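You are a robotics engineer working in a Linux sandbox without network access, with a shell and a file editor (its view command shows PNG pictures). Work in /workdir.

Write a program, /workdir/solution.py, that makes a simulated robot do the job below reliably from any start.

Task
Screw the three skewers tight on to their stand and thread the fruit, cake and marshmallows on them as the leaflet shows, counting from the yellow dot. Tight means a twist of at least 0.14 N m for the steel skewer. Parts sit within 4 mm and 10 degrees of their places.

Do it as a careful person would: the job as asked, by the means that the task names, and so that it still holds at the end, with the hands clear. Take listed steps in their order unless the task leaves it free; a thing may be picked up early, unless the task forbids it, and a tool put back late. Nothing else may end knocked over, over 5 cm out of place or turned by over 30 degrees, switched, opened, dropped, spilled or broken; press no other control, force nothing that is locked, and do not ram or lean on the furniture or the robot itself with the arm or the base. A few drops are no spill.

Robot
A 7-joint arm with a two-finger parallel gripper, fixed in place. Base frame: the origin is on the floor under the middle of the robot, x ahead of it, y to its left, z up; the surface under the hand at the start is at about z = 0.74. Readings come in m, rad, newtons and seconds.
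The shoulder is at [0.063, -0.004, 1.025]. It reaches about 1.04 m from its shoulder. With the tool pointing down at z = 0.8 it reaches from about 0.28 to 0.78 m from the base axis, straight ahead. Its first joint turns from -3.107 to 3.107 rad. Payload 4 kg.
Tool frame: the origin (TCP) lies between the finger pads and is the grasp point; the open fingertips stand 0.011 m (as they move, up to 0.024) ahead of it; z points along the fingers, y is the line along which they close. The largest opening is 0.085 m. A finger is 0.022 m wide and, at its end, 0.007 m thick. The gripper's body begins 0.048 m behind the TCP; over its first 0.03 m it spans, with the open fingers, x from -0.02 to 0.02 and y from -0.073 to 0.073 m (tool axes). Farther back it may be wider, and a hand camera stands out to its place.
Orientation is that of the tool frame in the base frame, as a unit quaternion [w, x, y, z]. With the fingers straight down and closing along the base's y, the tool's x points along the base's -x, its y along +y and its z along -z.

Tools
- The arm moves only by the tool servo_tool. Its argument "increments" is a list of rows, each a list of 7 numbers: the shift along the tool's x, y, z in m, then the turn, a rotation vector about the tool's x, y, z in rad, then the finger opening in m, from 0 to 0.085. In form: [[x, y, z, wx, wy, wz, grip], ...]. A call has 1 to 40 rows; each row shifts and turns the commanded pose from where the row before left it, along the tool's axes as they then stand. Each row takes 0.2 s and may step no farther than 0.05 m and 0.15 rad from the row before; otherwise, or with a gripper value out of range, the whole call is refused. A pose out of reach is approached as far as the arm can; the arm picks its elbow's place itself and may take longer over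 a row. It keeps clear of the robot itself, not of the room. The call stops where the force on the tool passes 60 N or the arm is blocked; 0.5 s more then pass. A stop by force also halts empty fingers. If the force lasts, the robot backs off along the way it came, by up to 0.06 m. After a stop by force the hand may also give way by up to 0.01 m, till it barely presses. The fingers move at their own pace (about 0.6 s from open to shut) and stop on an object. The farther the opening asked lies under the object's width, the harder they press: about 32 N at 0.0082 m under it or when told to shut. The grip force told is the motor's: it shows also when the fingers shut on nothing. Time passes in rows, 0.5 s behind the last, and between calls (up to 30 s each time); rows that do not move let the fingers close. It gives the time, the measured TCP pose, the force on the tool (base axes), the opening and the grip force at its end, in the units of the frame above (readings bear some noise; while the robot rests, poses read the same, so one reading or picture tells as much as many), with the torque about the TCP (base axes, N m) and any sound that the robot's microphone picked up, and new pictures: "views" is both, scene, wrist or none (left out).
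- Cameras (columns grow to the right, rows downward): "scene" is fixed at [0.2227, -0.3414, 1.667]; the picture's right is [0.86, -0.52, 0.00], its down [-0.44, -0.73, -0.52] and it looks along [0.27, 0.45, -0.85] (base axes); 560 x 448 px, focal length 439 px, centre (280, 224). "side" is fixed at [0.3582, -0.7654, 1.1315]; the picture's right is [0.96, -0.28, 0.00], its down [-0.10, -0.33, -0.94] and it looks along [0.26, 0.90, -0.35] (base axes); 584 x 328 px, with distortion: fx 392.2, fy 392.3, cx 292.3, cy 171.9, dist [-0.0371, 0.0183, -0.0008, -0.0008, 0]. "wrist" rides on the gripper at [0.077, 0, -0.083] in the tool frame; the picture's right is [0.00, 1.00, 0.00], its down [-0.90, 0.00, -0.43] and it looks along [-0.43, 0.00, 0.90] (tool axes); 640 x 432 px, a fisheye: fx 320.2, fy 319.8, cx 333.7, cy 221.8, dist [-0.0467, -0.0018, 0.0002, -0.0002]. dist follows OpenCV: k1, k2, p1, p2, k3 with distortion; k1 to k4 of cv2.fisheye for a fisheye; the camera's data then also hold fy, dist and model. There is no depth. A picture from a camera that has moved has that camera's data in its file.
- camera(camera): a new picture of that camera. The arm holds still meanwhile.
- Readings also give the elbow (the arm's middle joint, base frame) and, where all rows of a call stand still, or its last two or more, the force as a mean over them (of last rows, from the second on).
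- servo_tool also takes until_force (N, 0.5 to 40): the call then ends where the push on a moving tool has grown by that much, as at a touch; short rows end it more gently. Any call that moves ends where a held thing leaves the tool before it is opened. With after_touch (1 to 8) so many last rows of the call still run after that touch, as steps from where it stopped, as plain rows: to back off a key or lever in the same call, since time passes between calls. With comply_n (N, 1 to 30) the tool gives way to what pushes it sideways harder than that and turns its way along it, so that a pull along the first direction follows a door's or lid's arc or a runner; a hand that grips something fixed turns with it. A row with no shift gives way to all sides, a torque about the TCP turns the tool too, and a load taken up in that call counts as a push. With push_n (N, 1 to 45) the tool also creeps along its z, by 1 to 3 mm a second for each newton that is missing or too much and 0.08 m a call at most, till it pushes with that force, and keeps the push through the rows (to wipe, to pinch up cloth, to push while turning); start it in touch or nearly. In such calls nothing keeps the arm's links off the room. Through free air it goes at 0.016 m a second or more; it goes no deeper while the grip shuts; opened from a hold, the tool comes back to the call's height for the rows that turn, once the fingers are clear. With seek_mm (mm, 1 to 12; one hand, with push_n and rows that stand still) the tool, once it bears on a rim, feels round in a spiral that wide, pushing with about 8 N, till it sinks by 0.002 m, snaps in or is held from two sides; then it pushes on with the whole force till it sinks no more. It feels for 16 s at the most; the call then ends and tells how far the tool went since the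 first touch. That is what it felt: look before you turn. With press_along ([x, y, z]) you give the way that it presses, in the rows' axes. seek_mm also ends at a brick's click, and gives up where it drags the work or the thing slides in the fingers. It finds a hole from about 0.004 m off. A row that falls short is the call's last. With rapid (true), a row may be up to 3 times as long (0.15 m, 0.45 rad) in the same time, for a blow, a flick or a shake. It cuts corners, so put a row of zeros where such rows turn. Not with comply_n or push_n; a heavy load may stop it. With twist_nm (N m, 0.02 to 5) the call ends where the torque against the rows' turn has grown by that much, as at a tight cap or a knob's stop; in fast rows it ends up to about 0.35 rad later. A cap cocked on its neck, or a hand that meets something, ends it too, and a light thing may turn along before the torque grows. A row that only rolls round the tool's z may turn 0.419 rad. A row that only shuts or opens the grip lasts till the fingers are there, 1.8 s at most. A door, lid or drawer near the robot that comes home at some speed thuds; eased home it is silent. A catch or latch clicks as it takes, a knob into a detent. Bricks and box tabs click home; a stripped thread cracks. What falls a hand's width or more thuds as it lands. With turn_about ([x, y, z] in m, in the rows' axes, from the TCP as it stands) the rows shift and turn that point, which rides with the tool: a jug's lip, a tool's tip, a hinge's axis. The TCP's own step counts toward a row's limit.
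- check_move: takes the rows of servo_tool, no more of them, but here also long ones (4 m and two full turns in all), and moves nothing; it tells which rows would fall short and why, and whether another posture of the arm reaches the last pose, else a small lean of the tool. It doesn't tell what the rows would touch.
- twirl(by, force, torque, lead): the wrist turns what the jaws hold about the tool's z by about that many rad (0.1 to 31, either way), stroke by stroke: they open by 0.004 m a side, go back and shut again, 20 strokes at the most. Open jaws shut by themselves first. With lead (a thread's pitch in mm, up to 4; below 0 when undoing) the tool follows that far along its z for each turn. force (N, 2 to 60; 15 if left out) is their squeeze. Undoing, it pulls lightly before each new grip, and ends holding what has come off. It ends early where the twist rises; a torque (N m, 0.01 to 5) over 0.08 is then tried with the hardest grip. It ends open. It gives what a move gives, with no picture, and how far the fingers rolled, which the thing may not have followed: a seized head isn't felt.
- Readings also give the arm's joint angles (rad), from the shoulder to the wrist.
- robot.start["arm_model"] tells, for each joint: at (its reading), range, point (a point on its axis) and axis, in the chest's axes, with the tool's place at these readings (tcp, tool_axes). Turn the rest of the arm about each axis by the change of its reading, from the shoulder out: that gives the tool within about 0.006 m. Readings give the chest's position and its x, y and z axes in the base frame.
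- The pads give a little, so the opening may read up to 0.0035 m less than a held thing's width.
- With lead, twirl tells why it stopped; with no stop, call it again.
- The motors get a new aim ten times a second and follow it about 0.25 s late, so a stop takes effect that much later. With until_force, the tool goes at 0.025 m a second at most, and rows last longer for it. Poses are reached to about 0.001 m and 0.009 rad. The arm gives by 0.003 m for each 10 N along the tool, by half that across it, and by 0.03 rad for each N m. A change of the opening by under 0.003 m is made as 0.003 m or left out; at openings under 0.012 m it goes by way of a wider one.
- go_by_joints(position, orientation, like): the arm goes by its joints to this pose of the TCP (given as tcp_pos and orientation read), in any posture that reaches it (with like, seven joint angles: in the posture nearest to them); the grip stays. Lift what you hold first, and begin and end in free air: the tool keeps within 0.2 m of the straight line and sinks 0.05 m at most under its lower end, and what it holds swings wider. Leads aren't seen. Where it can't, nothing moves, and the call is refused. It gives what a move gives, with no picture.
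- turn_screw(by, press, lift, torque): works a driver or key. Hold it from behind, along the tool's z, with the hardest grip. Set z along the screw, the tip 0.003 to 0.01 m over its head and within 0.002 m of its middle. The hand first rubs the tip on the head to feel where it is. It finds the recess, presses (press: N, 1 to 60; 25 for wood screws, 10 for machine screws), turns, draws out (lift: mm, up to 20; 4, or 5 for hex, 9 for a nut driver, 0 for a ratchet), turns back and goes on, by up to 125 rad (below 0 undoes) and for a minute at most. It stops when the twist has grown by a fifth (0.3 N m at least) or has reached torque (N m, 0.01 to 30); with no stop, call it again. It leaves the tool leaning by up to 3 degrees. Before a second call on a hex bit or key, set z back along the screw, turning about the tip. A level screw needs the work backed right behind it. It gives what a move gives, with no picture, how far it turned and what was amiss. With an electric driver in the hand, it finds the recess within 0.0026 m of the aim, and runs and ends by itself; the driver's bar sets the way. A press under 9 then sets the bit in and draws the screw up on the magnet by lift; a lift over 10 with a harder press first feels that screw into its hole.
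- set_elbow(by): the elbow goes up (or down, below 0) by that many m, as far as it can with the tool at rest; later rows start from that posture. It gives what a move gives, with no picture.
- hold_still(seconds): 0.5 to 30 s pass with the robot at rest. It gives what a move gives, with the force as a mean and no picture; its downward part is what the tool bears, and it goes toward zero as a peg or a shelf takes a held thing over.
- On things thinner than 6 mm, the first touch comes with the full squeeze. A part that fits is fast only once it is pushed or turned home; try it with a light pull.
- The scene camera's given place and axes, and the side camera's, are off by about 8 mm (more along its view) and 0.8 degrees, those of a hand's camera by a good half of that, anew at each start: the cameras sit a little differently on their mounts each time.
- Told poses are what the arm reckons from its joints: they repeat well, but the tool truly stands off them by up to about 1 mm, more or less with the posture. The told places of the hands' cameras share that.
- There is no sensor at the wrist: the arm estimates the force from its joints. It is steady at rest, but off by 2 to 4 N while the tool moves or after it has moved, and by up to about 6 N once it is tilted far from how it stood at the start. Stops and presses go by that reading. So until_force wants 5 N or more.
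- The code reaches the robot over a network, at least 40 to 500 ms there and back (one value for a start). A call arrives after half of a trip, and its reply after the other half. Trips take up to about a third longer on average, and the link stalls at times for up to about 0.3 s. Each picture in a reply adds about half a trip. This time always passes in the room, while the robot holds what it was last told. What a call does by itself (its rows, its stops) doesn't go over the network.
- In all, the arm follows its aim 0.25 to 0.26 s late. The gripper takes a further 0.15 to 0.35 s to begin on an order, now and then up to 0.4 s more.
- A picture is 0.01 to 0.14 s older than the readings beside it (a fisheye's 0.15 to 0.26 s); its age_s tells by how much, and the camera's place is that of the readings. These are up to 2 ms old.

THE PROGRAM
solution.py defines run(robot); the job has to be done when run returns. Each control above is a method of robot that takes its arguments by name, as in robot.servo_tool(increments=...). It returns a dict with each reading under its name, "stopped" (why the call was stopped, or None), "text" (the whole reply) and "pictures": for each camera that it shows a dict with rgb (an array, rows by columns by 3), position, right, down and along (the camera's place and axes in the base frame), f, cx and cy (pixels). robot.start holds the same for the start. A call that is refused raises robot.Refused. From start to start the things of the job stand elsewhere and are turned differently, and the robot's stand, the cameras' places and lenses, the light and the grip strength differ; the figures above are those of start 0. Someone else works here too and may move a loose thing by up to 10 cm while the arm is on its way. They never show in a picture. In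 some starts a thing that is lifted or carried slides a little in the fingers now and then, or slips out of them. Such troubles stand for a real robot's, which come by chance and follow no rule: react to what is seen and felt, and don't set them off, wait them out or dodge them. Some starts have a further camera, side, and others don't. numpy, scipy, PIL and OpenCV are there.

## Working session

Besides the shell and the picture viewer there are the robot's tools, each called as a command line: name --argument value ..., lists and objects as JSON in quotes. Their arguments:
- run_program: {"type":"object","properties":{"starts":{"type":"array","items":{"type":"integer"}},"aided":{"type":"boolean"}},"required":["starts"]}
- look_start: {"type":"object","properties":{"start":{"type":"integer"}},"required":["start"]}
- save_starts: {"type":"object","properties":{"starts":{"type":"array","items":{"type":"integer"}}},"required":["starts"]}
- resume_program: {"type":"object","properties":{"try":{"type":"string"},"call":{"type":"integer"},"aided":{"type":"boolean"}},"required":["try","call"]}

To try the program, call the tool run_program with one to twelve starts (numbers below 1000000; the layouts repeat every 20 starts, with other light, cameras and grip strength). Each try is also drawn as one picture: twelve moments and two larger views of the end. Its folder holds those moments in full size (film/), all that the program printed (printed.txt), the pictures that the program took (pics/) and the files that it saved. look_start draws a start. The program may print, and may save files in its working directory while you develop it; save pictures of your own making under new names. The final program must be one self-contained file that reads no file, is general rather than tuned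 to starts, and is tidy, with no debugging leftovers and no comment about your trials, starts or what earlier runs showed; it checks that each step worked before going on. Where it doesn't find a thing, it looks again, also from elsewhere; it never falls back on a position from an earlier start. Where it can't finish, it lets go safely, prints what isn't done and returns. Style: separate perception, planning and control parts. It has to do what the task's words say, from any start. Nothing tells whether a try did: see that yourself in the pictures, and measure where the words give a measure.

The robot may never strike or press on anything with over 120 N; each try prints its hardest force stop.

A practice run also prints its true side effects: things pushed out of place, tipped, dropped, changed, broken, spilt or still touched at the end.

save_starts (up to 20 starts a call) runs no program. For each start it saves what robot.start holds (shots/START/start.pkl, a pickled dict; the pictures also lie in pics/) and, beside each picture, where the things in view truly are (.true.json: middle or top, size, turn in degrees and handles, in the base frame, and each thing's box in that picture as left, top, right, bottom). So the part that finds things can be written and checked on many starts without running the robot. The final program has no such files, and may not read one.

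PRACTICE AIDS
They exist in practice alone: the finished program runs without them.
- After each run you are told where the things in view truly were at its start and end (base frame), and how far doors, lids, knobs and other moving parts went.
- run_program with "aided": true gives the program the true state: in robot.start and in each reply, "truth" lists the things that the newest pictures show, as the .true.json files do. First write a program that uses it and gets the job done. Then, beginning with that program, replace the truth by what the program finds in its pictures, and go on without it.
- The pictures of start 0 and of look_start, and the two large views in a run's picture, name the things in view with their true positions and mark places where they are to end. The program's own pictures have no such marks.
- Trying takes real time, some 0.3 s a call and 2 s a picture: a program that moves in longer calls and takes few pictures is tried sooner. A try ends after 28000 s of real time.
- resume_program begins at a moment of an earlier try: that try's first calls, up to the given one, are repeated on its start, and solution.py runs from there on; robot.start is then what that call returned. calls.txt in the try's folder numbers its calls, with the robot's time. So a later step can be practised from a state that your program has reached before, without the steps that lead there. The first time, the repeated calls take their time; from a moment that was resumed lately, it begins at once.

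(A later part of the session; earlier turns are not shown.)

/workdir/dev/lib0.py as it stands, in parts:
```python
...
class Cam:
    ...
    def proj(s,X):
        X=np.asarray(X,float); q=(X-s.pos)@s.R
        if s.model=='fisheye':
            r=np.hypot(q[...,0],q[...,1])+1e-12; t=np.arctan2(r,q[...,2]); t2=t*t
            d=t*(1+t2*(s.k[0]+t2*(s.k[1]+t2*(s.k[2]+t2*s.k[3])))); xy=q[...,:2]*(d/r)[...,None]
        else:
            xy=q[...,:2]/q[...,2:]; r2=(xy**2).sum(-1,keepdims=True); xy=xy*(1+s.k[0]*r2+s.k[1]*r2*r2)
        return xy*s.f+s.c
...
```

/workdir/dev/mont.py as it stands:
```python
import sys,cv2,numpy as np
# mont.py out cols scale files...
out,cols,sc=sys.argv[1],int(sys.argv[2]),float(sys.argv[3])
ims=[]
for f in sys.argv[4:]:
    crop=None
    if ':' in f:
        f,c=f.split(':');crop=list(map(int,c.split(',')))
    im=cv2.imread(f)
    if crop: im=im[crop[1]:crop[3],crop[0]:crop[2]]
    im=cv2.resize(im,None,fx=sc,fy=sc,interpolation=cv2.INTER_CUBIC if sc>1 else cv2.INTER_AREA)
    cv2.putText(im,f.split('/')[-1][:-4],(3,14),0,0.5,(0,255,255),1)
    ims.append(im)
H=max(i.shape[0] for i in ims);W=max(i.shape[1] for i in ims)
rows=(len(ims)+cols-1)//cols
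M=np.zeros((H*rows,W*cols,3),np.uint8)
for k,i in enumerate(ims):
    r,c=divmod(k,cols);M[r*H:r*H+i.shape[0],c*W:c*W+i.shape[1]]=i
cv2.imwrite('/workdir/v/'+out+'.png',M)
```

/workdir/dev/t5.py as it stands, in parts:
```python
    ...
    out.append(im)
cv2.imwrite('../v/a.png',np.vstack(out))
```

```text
truly, at the start (base frame, m): cake cube middle [0.551, 0.4, 0.753], turned 74.0 degrees; cored strawberry middle [0.716, 0.066, 0.754], turned -122.0 degrees; marshmallow middle [0.475, 0.257, 0.753], turned 158.0 degrees; pineapple chunk middle [0.463, -0.315, 0.75], turned 69.0 degrees; melon round middle [0.703, -0.449, 0.751], turned 144.0 degrees; pineapple chunk middle [0.769, -0.265, 0.75], turned -131.0 degrees; cake cube middle [0.469, 0.105, 0.753], turned -93.0 degrees; melon round middle [0.741, -0.207, 0.751], turned 161.0 degrees; marshmallow middle [0.651, 0.143, 0.753], turned -179.0 degrees; cored strawberry middle [0.488, 0.366, 0.754], turned 49.0 degrees; melon round middle [0.639, -0.306, 0.755], turned -76.0 degrees; marshmallow middle [0.496, -0.04, 0.753], turned -110.0 degrees; cake cube middle [0.707, 0.392, 0.753], turned -93.0 degrees; cored strawberry middle [0.545, 0.269, 0.766], turned -84.0 degrees; pineapple chunk middle [0.674, -0.114, 0.75], turned 53.0 degrees; steel skewer middle [0.424, -0.358, 0.749], turned 90.0 degrees
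truly, at the end (base frame, m): cake cube middle [0.551, 0.4, 0.753], turned 74.0 degrees; cored strawberry middle [0.716, 0.066, 0.754], turned -122.0 degrees; marshmallow middle [0.475, 0.257, 0.753], turned 158.0 degrees; pineapple chunk middle [0.463, -0.315, 0.75], turned 69.0 degrees; melon round middle [0.703, -0.449, 0.751], turned 144.0 degrees; pineapple chunk middle [0.769, -0.265, 0.75], turned -131.0 degrees; cake cube middle [0.469, 0.105, 0.753], turned -93.0 degrees; melon round middle [0.741, -0.207, 0.751], turned 161.0 degrees; marshmallow middle [0.651, 0.143, 0.753], turned -179.0 degrees; cored strawberry middle [0.488, 0.366, 0.754], turned 49.0 degrees; melon round middle [0.639, -0.306, 0.755], turned -76.0 degrees; marshmallow middle [0.496, -0.04, 0.753], turned -110.0 degrees; cake cube middle [0.707, 0.392, 0.753], turned -93.0 degrees; cored strawberry middle [0.545, 0.269, 0.766], turned -84.0 degrees; pineapple chunk middle [0.674, -0.114, 0.75], turned 53.0 degrees; steel skewer middle [0.424, -0.358, 0.749], turned 90.0 degrees
go [0.464 0.462 1.004] strain 0.06 [ 0.94  0.52  0.    1.37  0.22  0.92 -0.59] 9.8 [ 0.0001 -0.0002 -0.0003] None
go [0.46  0.153 1.004] strain 0.02 [ 0.43  0.1   0.    1.98  0.14  0.7  -0.34] 12.9 [-0.0004 -0.0005 -0.0001] None
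go [ 0.46  -0.153  1.004] strain 0.02 [-0.43  0.1   0.    1.98 -0.14  0.7   0.33] 16.7 [ 0.0003 -0.0004 -0.0003] None
go [ 0.464 -0.462  1.004] strain 0.06 [-0.94  0.52  0.    1.37 -0.22  0.92  0.58] 19.9 [ 0.0001 -0.0006  0.0003] None
go [ 0.647 -0.428  1.002] strain 0.03 [-0.69  0.77  0.    0.95 -0.17  1.02  0.41] 22.6 [ 0.0006 -0.0005 -0.0005] None
go [ 0.686 -0.145  1.006] strain 0.0 [-0.25  0.59  0.    1.24 -0.05  0.97  0.15] 25.5 [0.0002 0.0006 0.0001] None
go [0.686 0.145 1.006] strain 0.0 [ 0.25  0.59  0.    1.24  0.05  0.97 -0.15] 29.0 [-0.0002 -0.0011 -0.0003] None
go [0.647 0.428 1.002] strain 0.03 [ 0.69  0.77  0.    0.95  0.17  1.02 -0.41] 31.7 [-0.0001  0.0002  0.0004] None
go [0.587 0.128 0.892] strain 0.59 [ 0.48  0.72  0.    1.42  0.49  1.1  -1.93] 38.3 [-0.0002  0.0006  0.0002] None
go [ 0.498 -0.024  0.867] strain inf [-0.11  0.44  0.    2.53 -3.01  0.56  3.11] 56.1 [ 0.0003 -0.0002  0.0004] None
go [ 0.587 -0.177  0.892] strain 0.61 [-0.56  0.77  0.    1.32 -0.47  1.18  1.96] 65.9 [-0.0006 -0.0001 -0.0004] None
go [ 0.591 -0.024  0.911] strain 0.0 [-0.05  0.58  0.    1.51 -0.01  0.96  0.05] 72.9 [ 0.0007 -0.0003 -0.0002] None

start 13: the program ran to its end; ended at 57 s after 27 calls; force stops 0; side effects: none; picture: runs/016_start13/film.png
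truly, at the start (base frame, m): cake cube middle [0.465, 0.036, 0.753], turned -100.0 degrees; cored strawberry middle [0.508, 0.093, 0.754], turned -162.0 degrees; marshmallow middle [0.601, 0.314, 0.753], turned 75.0 degrees; pineapple chunk middle [0.708, -0.389, 0.75], turned 72.0 degrees; melon round middle [0.478, -0.245, 0.751], turned 170.0 degrees; pineapple chunk middle [0.607, -0.488, 0.757], turned 41.0 degrees; cake cube middle [0.586, 0.059, 0.753], turned 9.0 degrees; melon round middle [0.641, -0.549, 0.751], turned 92.0 degrees; marshmallow middle [0.741, 0.223, 0.753], turned 75.0 degrees; cored strawberry middle [0.655, 0.33, 0.754], turned 124.0 degrees; melon round middle [0.49, -0.344, 0.751], turned -42.0 degrees; marshmallow middle [0.754, -0.073, 0.753], turned -102.0 degrees; cake cube middle [0.482, 0.22, 0.753], turned 0.0 degrees; cored strawberry middle [0.511, 0.301, 0.754], turned 174.0 degrees; pineapple chunk middle [0.498, -0.157, 0.75], turned -87.0 degrees; steel skewer middle [0.757, -0.287, 0.749], turned 179.0 degrees
truly, at the end (base frame, m): cake cube middle [0.465, 0.036, 0.753], turned -100.0 degrees; cored strawberry middle [0.508, 0.093, 0.754], turned -162.0 degrees; marshmallow middle [0.601, 0.314, 0.753], turned 75.0 degrees; pineapple chunk middle [0.708, -0.389, 0.75], turned 72.0 degrees; melon round middle [0.478, -0.245, 0.751], turned 170.0 degrees; pineapple chunk middle [0.607, -0.488, 0.757], turned 41.0 degrees; cake cube middle [0.586, 0.059, 0.753], turned 9.0 degrees; melon round middle [0.641, -0.549, 0.751], turned 92.0 degrees; marshmallow middle [0.741, 0.223, 0.753], turned 75.0 degrees; cored strawberry middle [0.655, 0.33, 0.754], turned 124.0 degrees; melon round middle [0.49, -0.344, 0.751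], turned -42.0 degrees; marshmallow middle [0.754, -0.073, 0.753], turned -102.0 degrees; cake cube middle [0.482, 0.22, 0.753], turned 0.0 degrees; cored strawberry middle [0.511, 0.301, 0.754], turned 174.0 degrees; pineapple chunk middle [0.498, -0.157, 0.75], turned -87.0 degrees; steel skewer middle [0.757, -0.287, 0.749], turned 179.0 degrees
go [0.464 0.462 1.004] strain 0.06 [ 0.94  0.52  0.    1.37  0.22  0.92 -0.59] 10.1 [ 0.0001 -0.      0.    ] None
go [0.46  0.153 1.004] strain 0.02 [ 0.43  0.1   0.    1.98  0.14  0.7  -0.34] 12.7 [ 0.0001 -0.0006  0.0001] None
go [ 0.46  -0.153  1.004] strain 0.02 [-0.43  0.1   0.    1.98 -0.14  0.7   0.33] 16.1 [ 0.0001 -0.0003 -0.0002] None
go [ 0.464 -0.462  1.004] strain 0.06 [-0.94  0.52  0.    1.37 -0.22  0.92  0.58] 18.9 [ 0.0002 -0.0002  0.0005] None
go [ 0.647 -0.428  1.002] strain 0.03 [-0.69  0.76  0.    0.95 -0.17  1.02  0.41] 21.8 [-0.0002 -0.0005  0.0004] None
go [ 0.686 -0.145  1.006] strain 0.0 [-0.25  0.59  0.    1.24 -0.05  0.97  0.15] 24.8 [-0.0002 -0.0003 -0.0008] None
go [0.686 0.145 1.006] strain 0.0 [ 0.25  0.59  0.    1.24  0.05  0.97 -0.15] 27.1 [ 0.0001 -0.0006  0.0003] None
go [0.647 0.428 1.002] strain 0.03 [ 0.69  0.77  0.    0.95  0.17  1.02 -0.41] 29.3 [-0.0001 -0.0007 -0.0009] None
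go [0.587 0.043 0.892] strain 0.55 [ 0.33  0.65  0.    1.56  0.53  0.99 -1.84] 35.3 [0.0007 0.0002 0.0001] None
go [ 0.498 -0.11   0.867] strain 6.13 [-0.44  0.45  0.    2.46  0.6  -0.53 -0.19] 42.1 [ 0.0002 -0.0003  0.0006] None
go [ 0.587 -0.262  0.892] strain 0.63 [-0.67  0.88  0.    1.08 -0.43  1.34  2.01] 50.5 [-0.     -0.0003  0.0001] None
go [ 0.591 -0.11   0.911] strain 0.01 [-0.21  0.61  0.    1.47 -0.02  0.98  0.23] 56.6 [-0.      0.0001  0.0003] None

start 18: the program ran to its end; ended at 56 s after 26 calls; force stops 0; side effects: none; picture: runs/016_start18/film.png
truly, at the start (base frame, m): cake cube middle [0.503, 0.486, 0.754], turned -75.0 degrees; cored strawberry middle [0.624, 0.457, 0.766], turned 72.0 degrees; marshmallow middle [0.683, 0.626, 0.753], turned -175.0 degrees; pineapple chunk middle [0.623, -0.07, 0.762], turned 52.0 degrees; melon round middle [0.497, 0.025, 0.751], turned -150.0 degrees; pineapple chunk middle [0.468, -0.122, 0.75], turned 101.0 degrees; cake cube middle [0.404, 0.224, 0.753], turned -117.0 degrees; melon round middle [0.72, 0.272, 0.751], turned -130.0 degrees; marshmallow middle [0.482, 0.307, 0.753], turned -162.0 degrees; cored strawberry middle [0.676, 0.337, 0.754], turned -19.0 degrees; melon round middle [0.729, -0.148, 0.751], turned -173.0 degrees; marshmallow middle [0.593, 0.608, 0.753], turned -175.0 degrees; cake cube middle [0.492, 0.557, 0.753], turned 27.0 degrees; cored strawberry middle [0.484, 0.394, 0.754], turned -50.0 degrees; pineapple chunk middle [0.512, -0.066, 0.756], turned -90.0 degrees; steel skewer middle [0.453, 0.182, 0.749], turned 108.0 degrees
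truly, at the end (base frame, m): cake cube middle [0.503, 0.486, 0.754], turned -75.0 degrees; cored strawberry middle [0.624, 0.457, 0.766], turned 72.0 degrees; marshmallow middle [0.683, 0.626, 0.753], turned -175.0 degrees; pineapple chunk middle [0.623, -0.07, 0.762], turned 52.0 degrees; melon round middle [0.497, 0.025, 0.751], turned -150.0 degrees; pineapple chunk middle [0.468, -0.122, 0.75], turned 101.0 degrees; cake cube middle [0.404, 0.224, 0.753], turned -117.0 degrees; melon round middle [0.72, 0.272, 0.751], turned -130.0 degrees; marshmallow middle [0.482, 0.307, 0.753], turned -162.0 degrees; cored strawberry middle [0.676, 0.337, 0.754], turned -19.0 degrees; melon round middle [0.729, -0.148, 0.751], turned -173.0 degrees; marshmallow middle [0.593, 0.608, 0.753], turned -175.0 degrees; cake cube middle [0.492, 0.557, 0.753], turned 27.0 degrees; cored strawberry middle [0.484, 0.394, 0.754], turned -50.0 degrees; pineapple chunk middle [0.512, -0.066, 0.756], turned -90.0 degrees; steel skewer middle [0.453, 0.182, 0.749], turned 108.0 degrees
go [0.464 0.462 1.004] strain 0.06 [ 0.94  0.52  0.    1.37  0.22  0.92 -0.59] 9.9 [ 0.0002 -0.0006 -0.0001] None
go [0.46  0.153 1.004] strain 0.02 [ 0.43  0.1   0.    1.98  0.14  0.7  -0.34] 12.6 [0.0001 0.     0.0002] None
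go [ 0.46  -0.153  1.004] strain 0.02 [-0.43  0.1   0.    1.98 -0.14  0.7   0.33] 15.8 [-0.0004 -0.      0.0002] None
go [ 0.464 -0.462  1.004] strain 0.06 [-0.94  0.52  0.    1.37 -0.22  0.92  0.58] 18.4 [-0.0002 -0.0001 -0.0001] None
go [ 0.647 -0.428  1.002] strain 0.03 [-0.69  0.77  0.    0.95 -0.17  1.02  0.41] 20.6 [0.0004 0.0003 0.0001] None
go [ 0.686 -0.145  1.006] strain 0.0 [-0.25  0.59  0.    1.24 -0.05  0.97  0.15] 22.9 [0.     0.0008 0.0004] None
go [0.686 0.145 1.006] strain 0.0 [ 0.25  0.59  0.    1.23  0.05  0.97 -0.15] 25.3 [0.0001 0.0003 0.    ] None
go [0.647 0.428 1.002] strain 0.03 [ 0.69  0.77  0.    0.95  0.17  1.02 -0.41] 28.3 [ 0.0008 -0.0007  0.0003] None
go [0.587 0.391 0.892] strain 1.69 [ 0.82  1.18  0.    0.43  0.4   1.72 -2.  ] 34.6 [-0.0008  0.0002 -0.0001] None
go [0.498 0.239 0.867] strain 0.29 [ 0.8   0.53  0.    2.22 -1.27 -0.53  0.57] 43.8 [ 0.0001  0.0005 -0.0001] None
go [0.587 0.087 0.892] strain 0.46 [-0.07  0.6   0.    1.66 -0.58  0.84  1.65] 48.8 [ 0.0003 -0.0004  0.0004] None
go [0.591 0.239 0.911] strain 0.03 [ 0.44  0.7   0.    1.29  0.04  1.07 -0.46] 55.9 [-0.      0.0001 -0.0002] None
```

```bash
cd /workdir; ls runs; python3 dev/mont.py a 4 0.75 runs/*_start18/pics/*wrist.png
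```

```text
002_start0
003_start0
004_start20
005_start40
006_start40
007_start0
008_start0
009_start0
010_start0
011_start0
012_start0
013_start0
014_start0
015_start0
016_start0
016_start1
016_start10
016_start11
016_start13
016_start18
016_start2
016_start3
016_start4
016_start6
016_start7
016_start8
```

View /workdir/v/a.png

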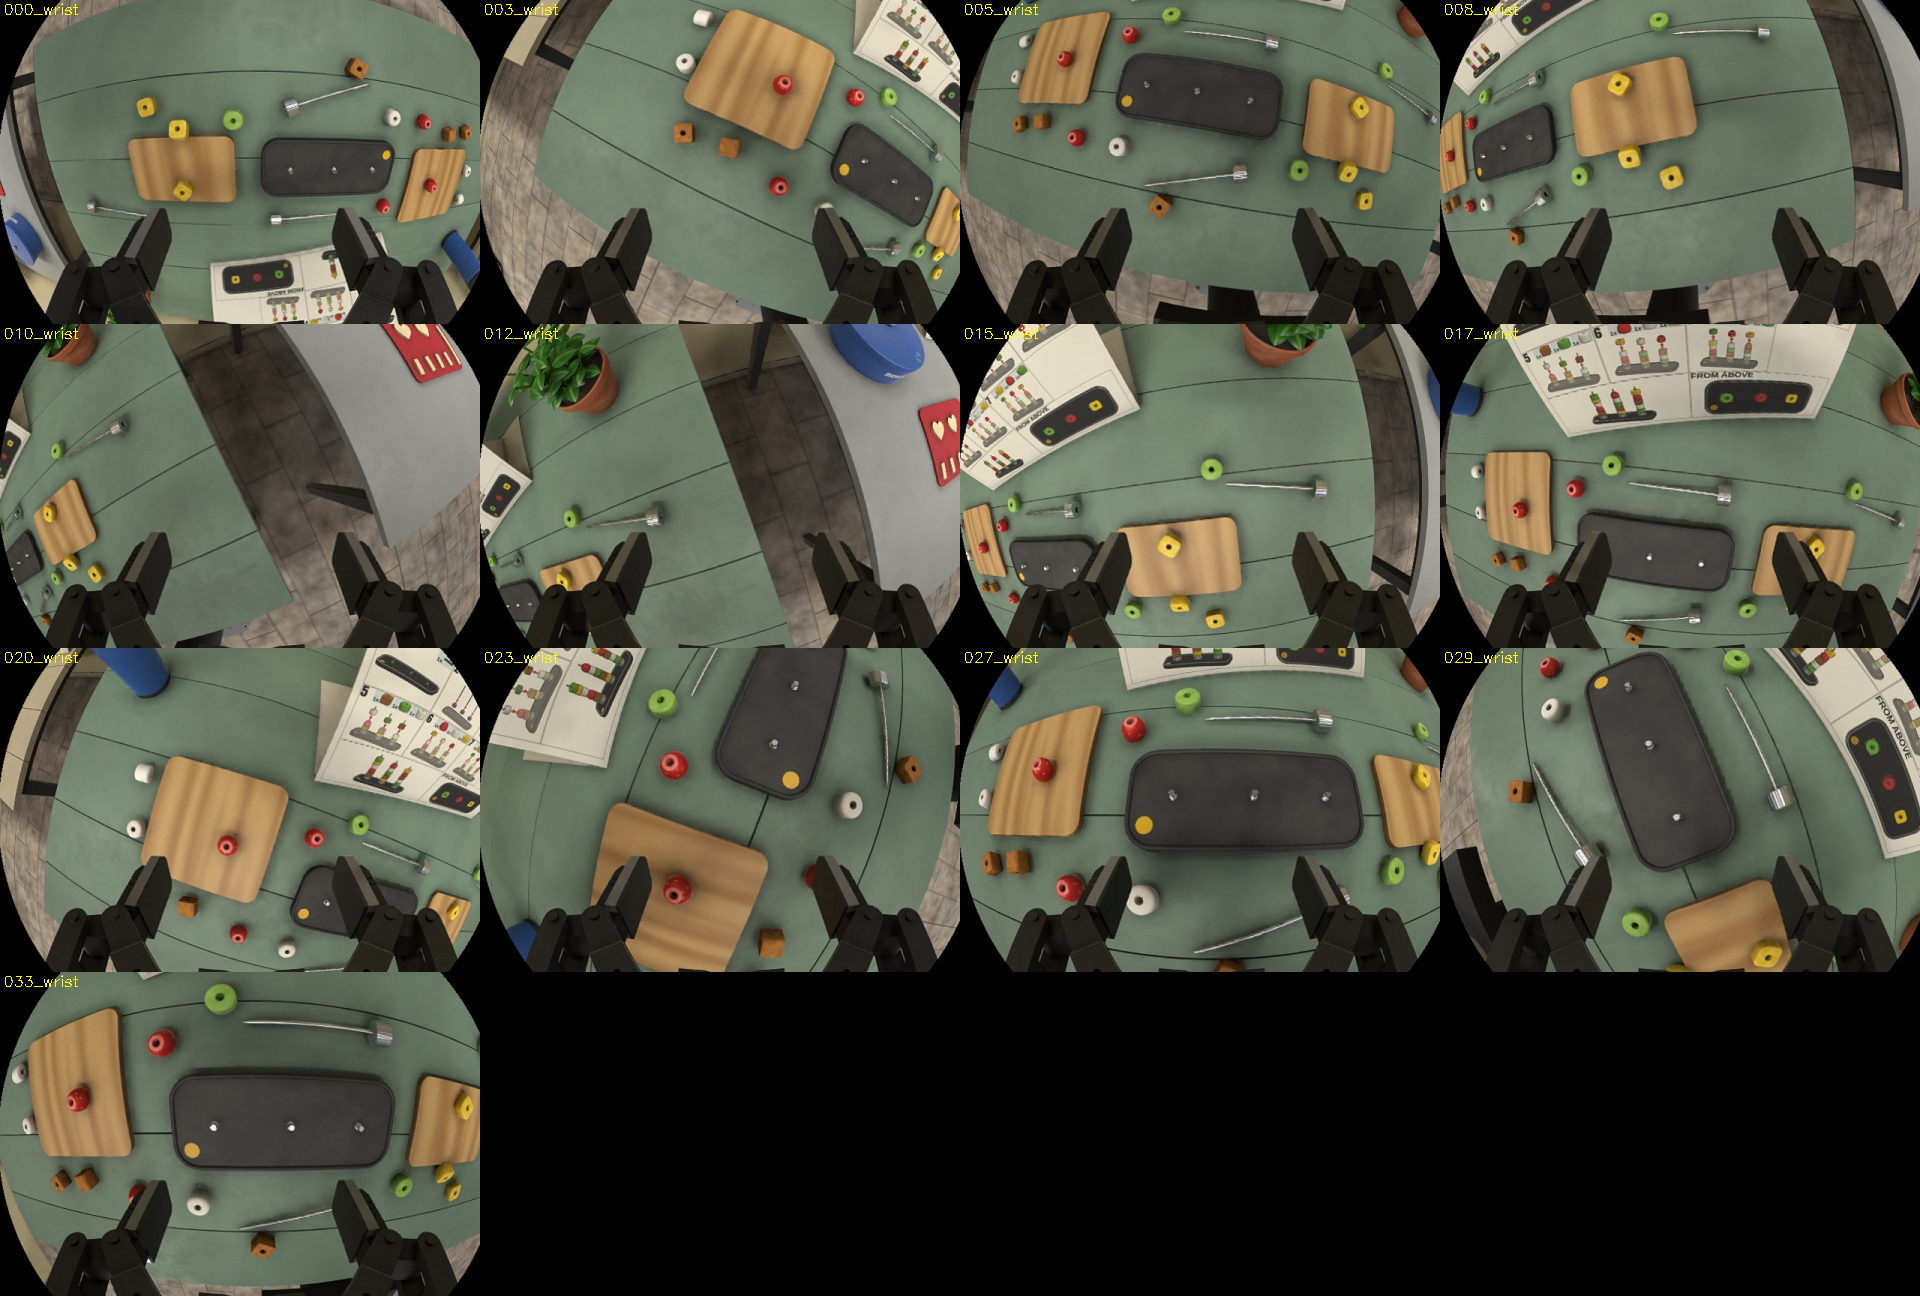

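```bash
cd /workdir; cat > dev/data.py <<'EOF'
import glob,pickle,json,cv2,numpy as np
STARTS=[0,1,2,3,4,6,7,8,10,11,13,18]
def loadpic(f):
    P=json.load(open(f[:-4]+'.json')); P['rgb']=cv2.imread(f)[:,:,::-1].copy(); return P
def survey(s):
    d=f'/workdir/runs/016_start{s}'; L=pickle.load(open(d+'/log.pkl','rb'))
    F=sorted(glob.glob(d+'/pics/*wrist.png'))[1:]
    for l,f in zip(L,F): l['pic']['rgb']=cv2.imread(f)[:,:,::-1].copy()
    T={}
    for l in L:
        for t in l['truth']: T[(t['name'],tuple(t['centre']))]=t
    return L[:len(F)],list(T.values())
def kind(t): return {'cake':'cake','core':'strawberry','mars':'marshmallow','pine':'pineapple','melo':'melon','stee':'skewer'}[t['name'][:4]]
EOF
cat > dev/t6.py <<'EOF'
exec(open('lib0.py').read())
from data import *
COL=dict(cake=(0,60,140),strawberry=(0,0,255),marshmallow=(255,255,255),pineapple=(0,255,255),melon=(0,255,0),skewer=(255,255,0),board=(255,0,255),table=(255,100,0))
ims=[np.zeros((700,700,3),np.uint8) for i in range(2)]
def feat(rgb):
    l=np.log(rgb+4.); return np.stack([l[...,0]-l[...,1],l[...,2]-l[...,1],l.max(-1)],-1)
for s in STARTS:
    L,T=survey(s); tabs=[]
    for l in L:
        c=Cam(l['pic']); F=feat(cv2.GaussianBlur(c.rgb,(0,0),0.7).astype(float))
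        a,b,v=np.moveaxis(F,-1,0); m=(a<-0.08)&(b<0)&(b>-0.5)&(a>-0.5)&(v>3.8); tab=np.median(F[m],0); tabs.append(tab); F=F-tab
        def put(P,k):
            for p in P:
                x,y=int(200+p[0]*220),int(150-p[1]*220)
                if 0<=x<700 and 0<=y<700: ims[0][y,x]=COL[k]
                x,y=int(100+(p[0]-p[1])*200),int(250-p[2]*250)
                if 0<=x<700 and 0<=y<700: ims[1][y,x]=COL[k]
        put(F[m][::3000],'table')
        bm=cv2.erode(((F[...,0]>0.3)&(F[...,0]<0.7)&(F[...,1]<-0.15)&(F[...,2]>0)).astype(np.uint8),np.ones((21,21)))>0; put(F[bm][::100],'board')
        for t in T:
            if kind(t)=='skewer': continue
            u=c.proj(t['centre']); d=np.linalg.norm(c.pos-t['centre'])
            if not(60<u[0]<580 and 30<u[1]<255): continue
            r=0.009*320/d; an=np.arange(12)*0.52; uv=(u+r*np.c_[np.cos(an),np.sin(an)]).round().astype(int); put(F[uv[:,1],uv[:,0]],kind(t))
    tabs=np.array(tabs); print(s,tabs.mean(0).round(2),tabs.std(0).round(3),np.exp(tabs[:,2]).round()[[0,3,6,9]])
for k in np.arange(-2.5,2.6,0.5):
    cv2.putText(ims[0],'%.1f'%k,(int(200+k*220)-10,12),0,0.4,(200,200,200)); cv2.putText(ims[0],'%.1f'%k,(0,int(150-k*220)+4),0,0.4,(200,200,200))
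    cv2.putText(ims[1],'%.1f'%k,(int(100+k*200)-10,12),0,0.4,(200,200,200)); cv2.putText(ims[1],'%.1f'%k,(0,int(250-k*250)+4),0,0.4,(200,200,200))
cv2.imwrite('../v/a.png',np.hstack(ims))
EOF
cd dev; python3 t6.py
```

```text
0 [-0.09 -0.21  4.97] [0.001 0.004 0.05 ] [153. 147. 136. 153.]
1 [-0.09 -0.2   4.83] [0.002 0.002 0.069] [129. 140. 120. 134.]
2 [-0.1  -0.43  4.74] [0.017 0.017 0.046] [106. 110. 118. 111.]
3 [-0.09 -0.25  4.8 ] [0.001 0.004 0.048] [130. 128. 118. 117.]
4 [-0.09 -0.4   4.66] [0.007 0.063 0.092] [108. 105.  94.  97.]
6 [-0.08 -0.23  5.01] [0.    0.004 0.045] [148. 145. 154. 148.]
7 [-0.11 -0.19  4.87] [0.002 0.003 0.041] [136. 127. 134. 133.]
8 [-0.09 -0.18  4.83] [0.002 0.003 0.061] [132. 120. 133. 128.]
10 [-0.13 -0.19  4.73] [0.004 0.008 0.043] [117. 119. 116. 112.]
11 [-0.1  -0.2   4.71] [0.001 0.004 0.047] [114. 116. 101. 108.]
13 [-0.1  -0.2   5.06] [0.002 0.004 0.053] [160. 156. 155. 160.]
18 [-0.13 -0.17  4.82] [0.003 0.002 0.052] [135. 122. 127. 121.]
```

View /workdir/v/a.png

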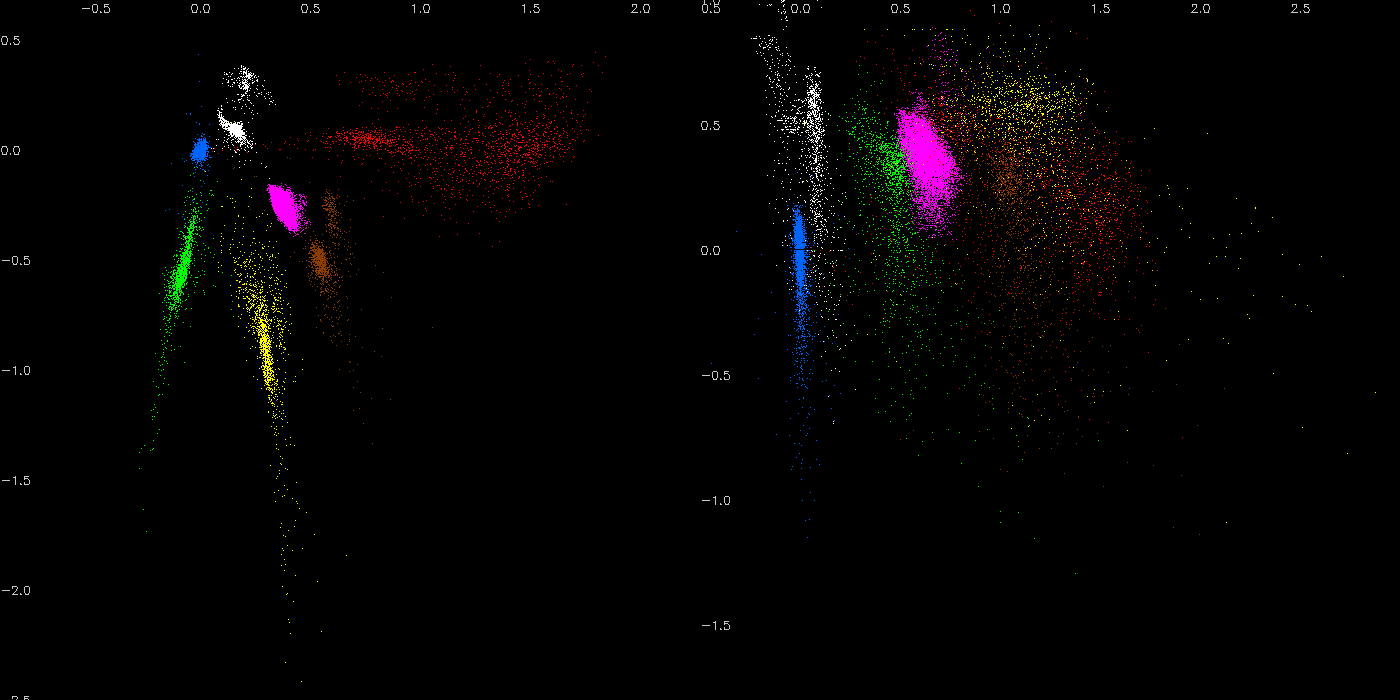

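```bash
cd /workdir; python3 dev/mont.py a 3 1 $(for s in 2 4 13 10 11 6; do ls runs/016_start$s/pics/*wrist.png | sed -n 11p; done)
```

```text
(no output)
```

View /workdir/v/a.png

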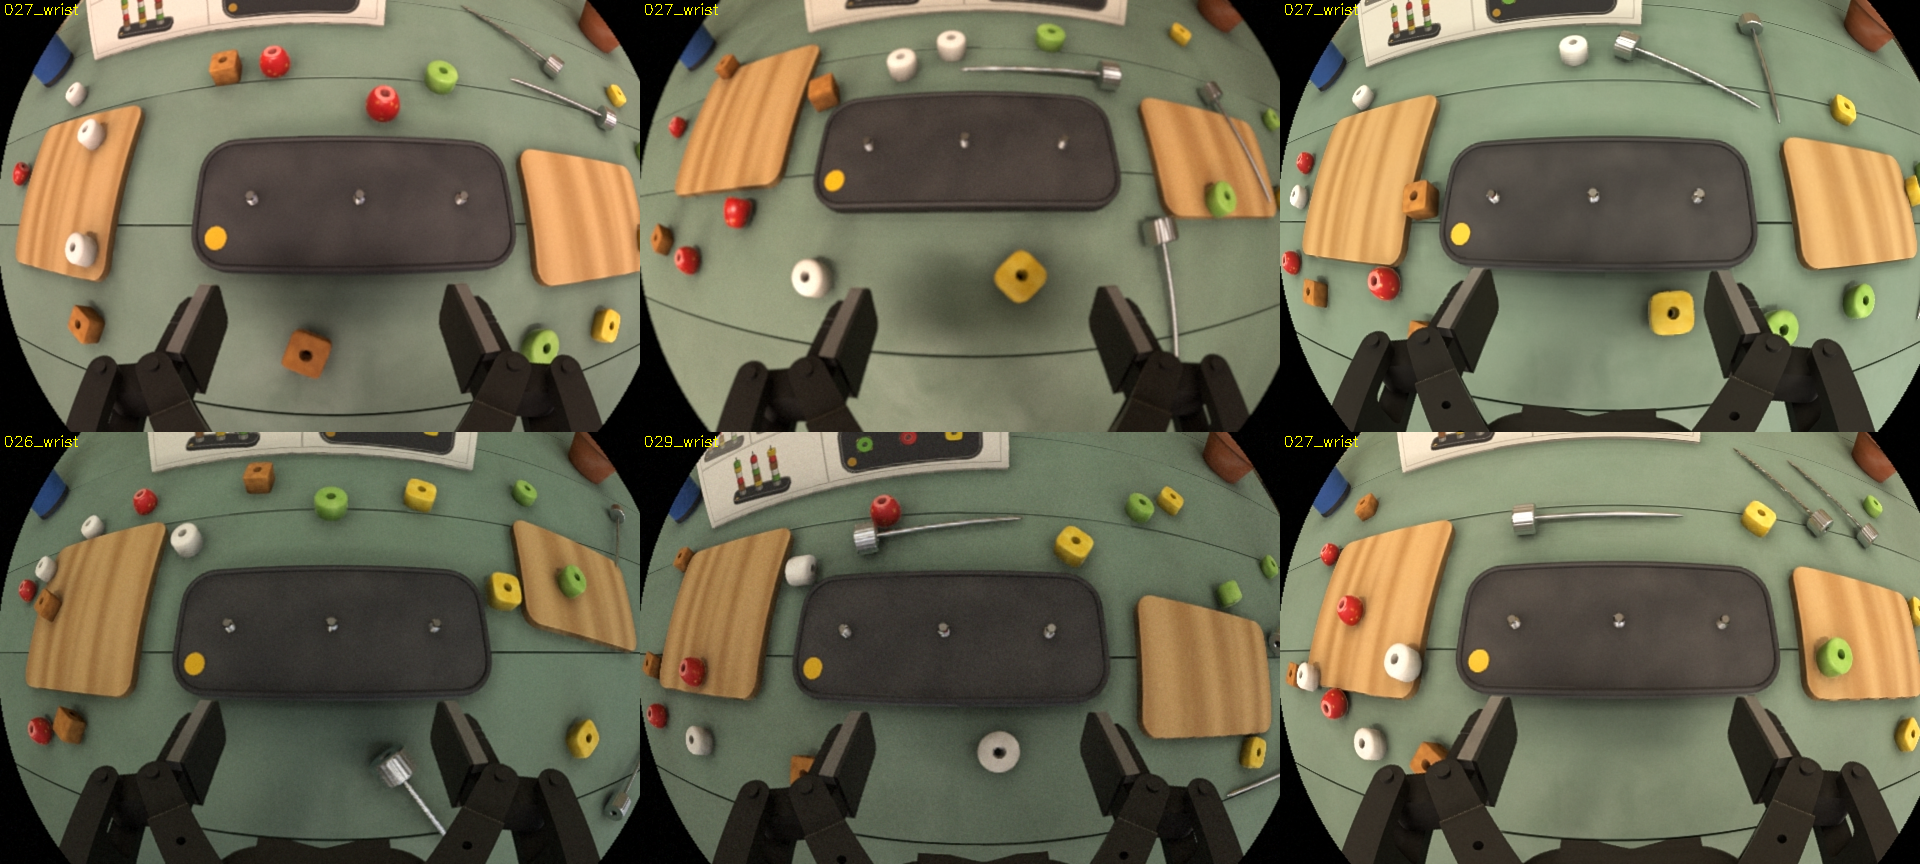

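```bash
cd /workdir; F=($(ls runs/015_start0/pics/*wrist.png)); python3 dev/mont.py a 3 3 ${F[11]}:100,110,320,290 ${F[2]}:240,220,440,380 ${F[7]}:240,220,440,380 runs/011_start0/pics/040_wrist.png:230,160,450,320 ${F[16]}:240,220,440,380 ${F[18]}:240,220,440,380 ${F[31]}:240,220,440,380 ${F[44]}:240,220,440,380 ${F[57]}:240,220,440,380; echo ${F[@]} | tr ' ' '\n' | sed 's/.*\///;s/_.*//' | tr '\n' ' '
```

```text
109 111 115 117 119 125 127 131 133 135 137 140 143 147 149 154 156 158 162 164 167 170 172 174 177 179 182 184 189 191 193 196 198 201 204 206 208 211 213 216 218 223 225 227 231 233 236 238 240 243 246 248 252 254 258 260 263 267 269 272 274 276 278 281 283 
```

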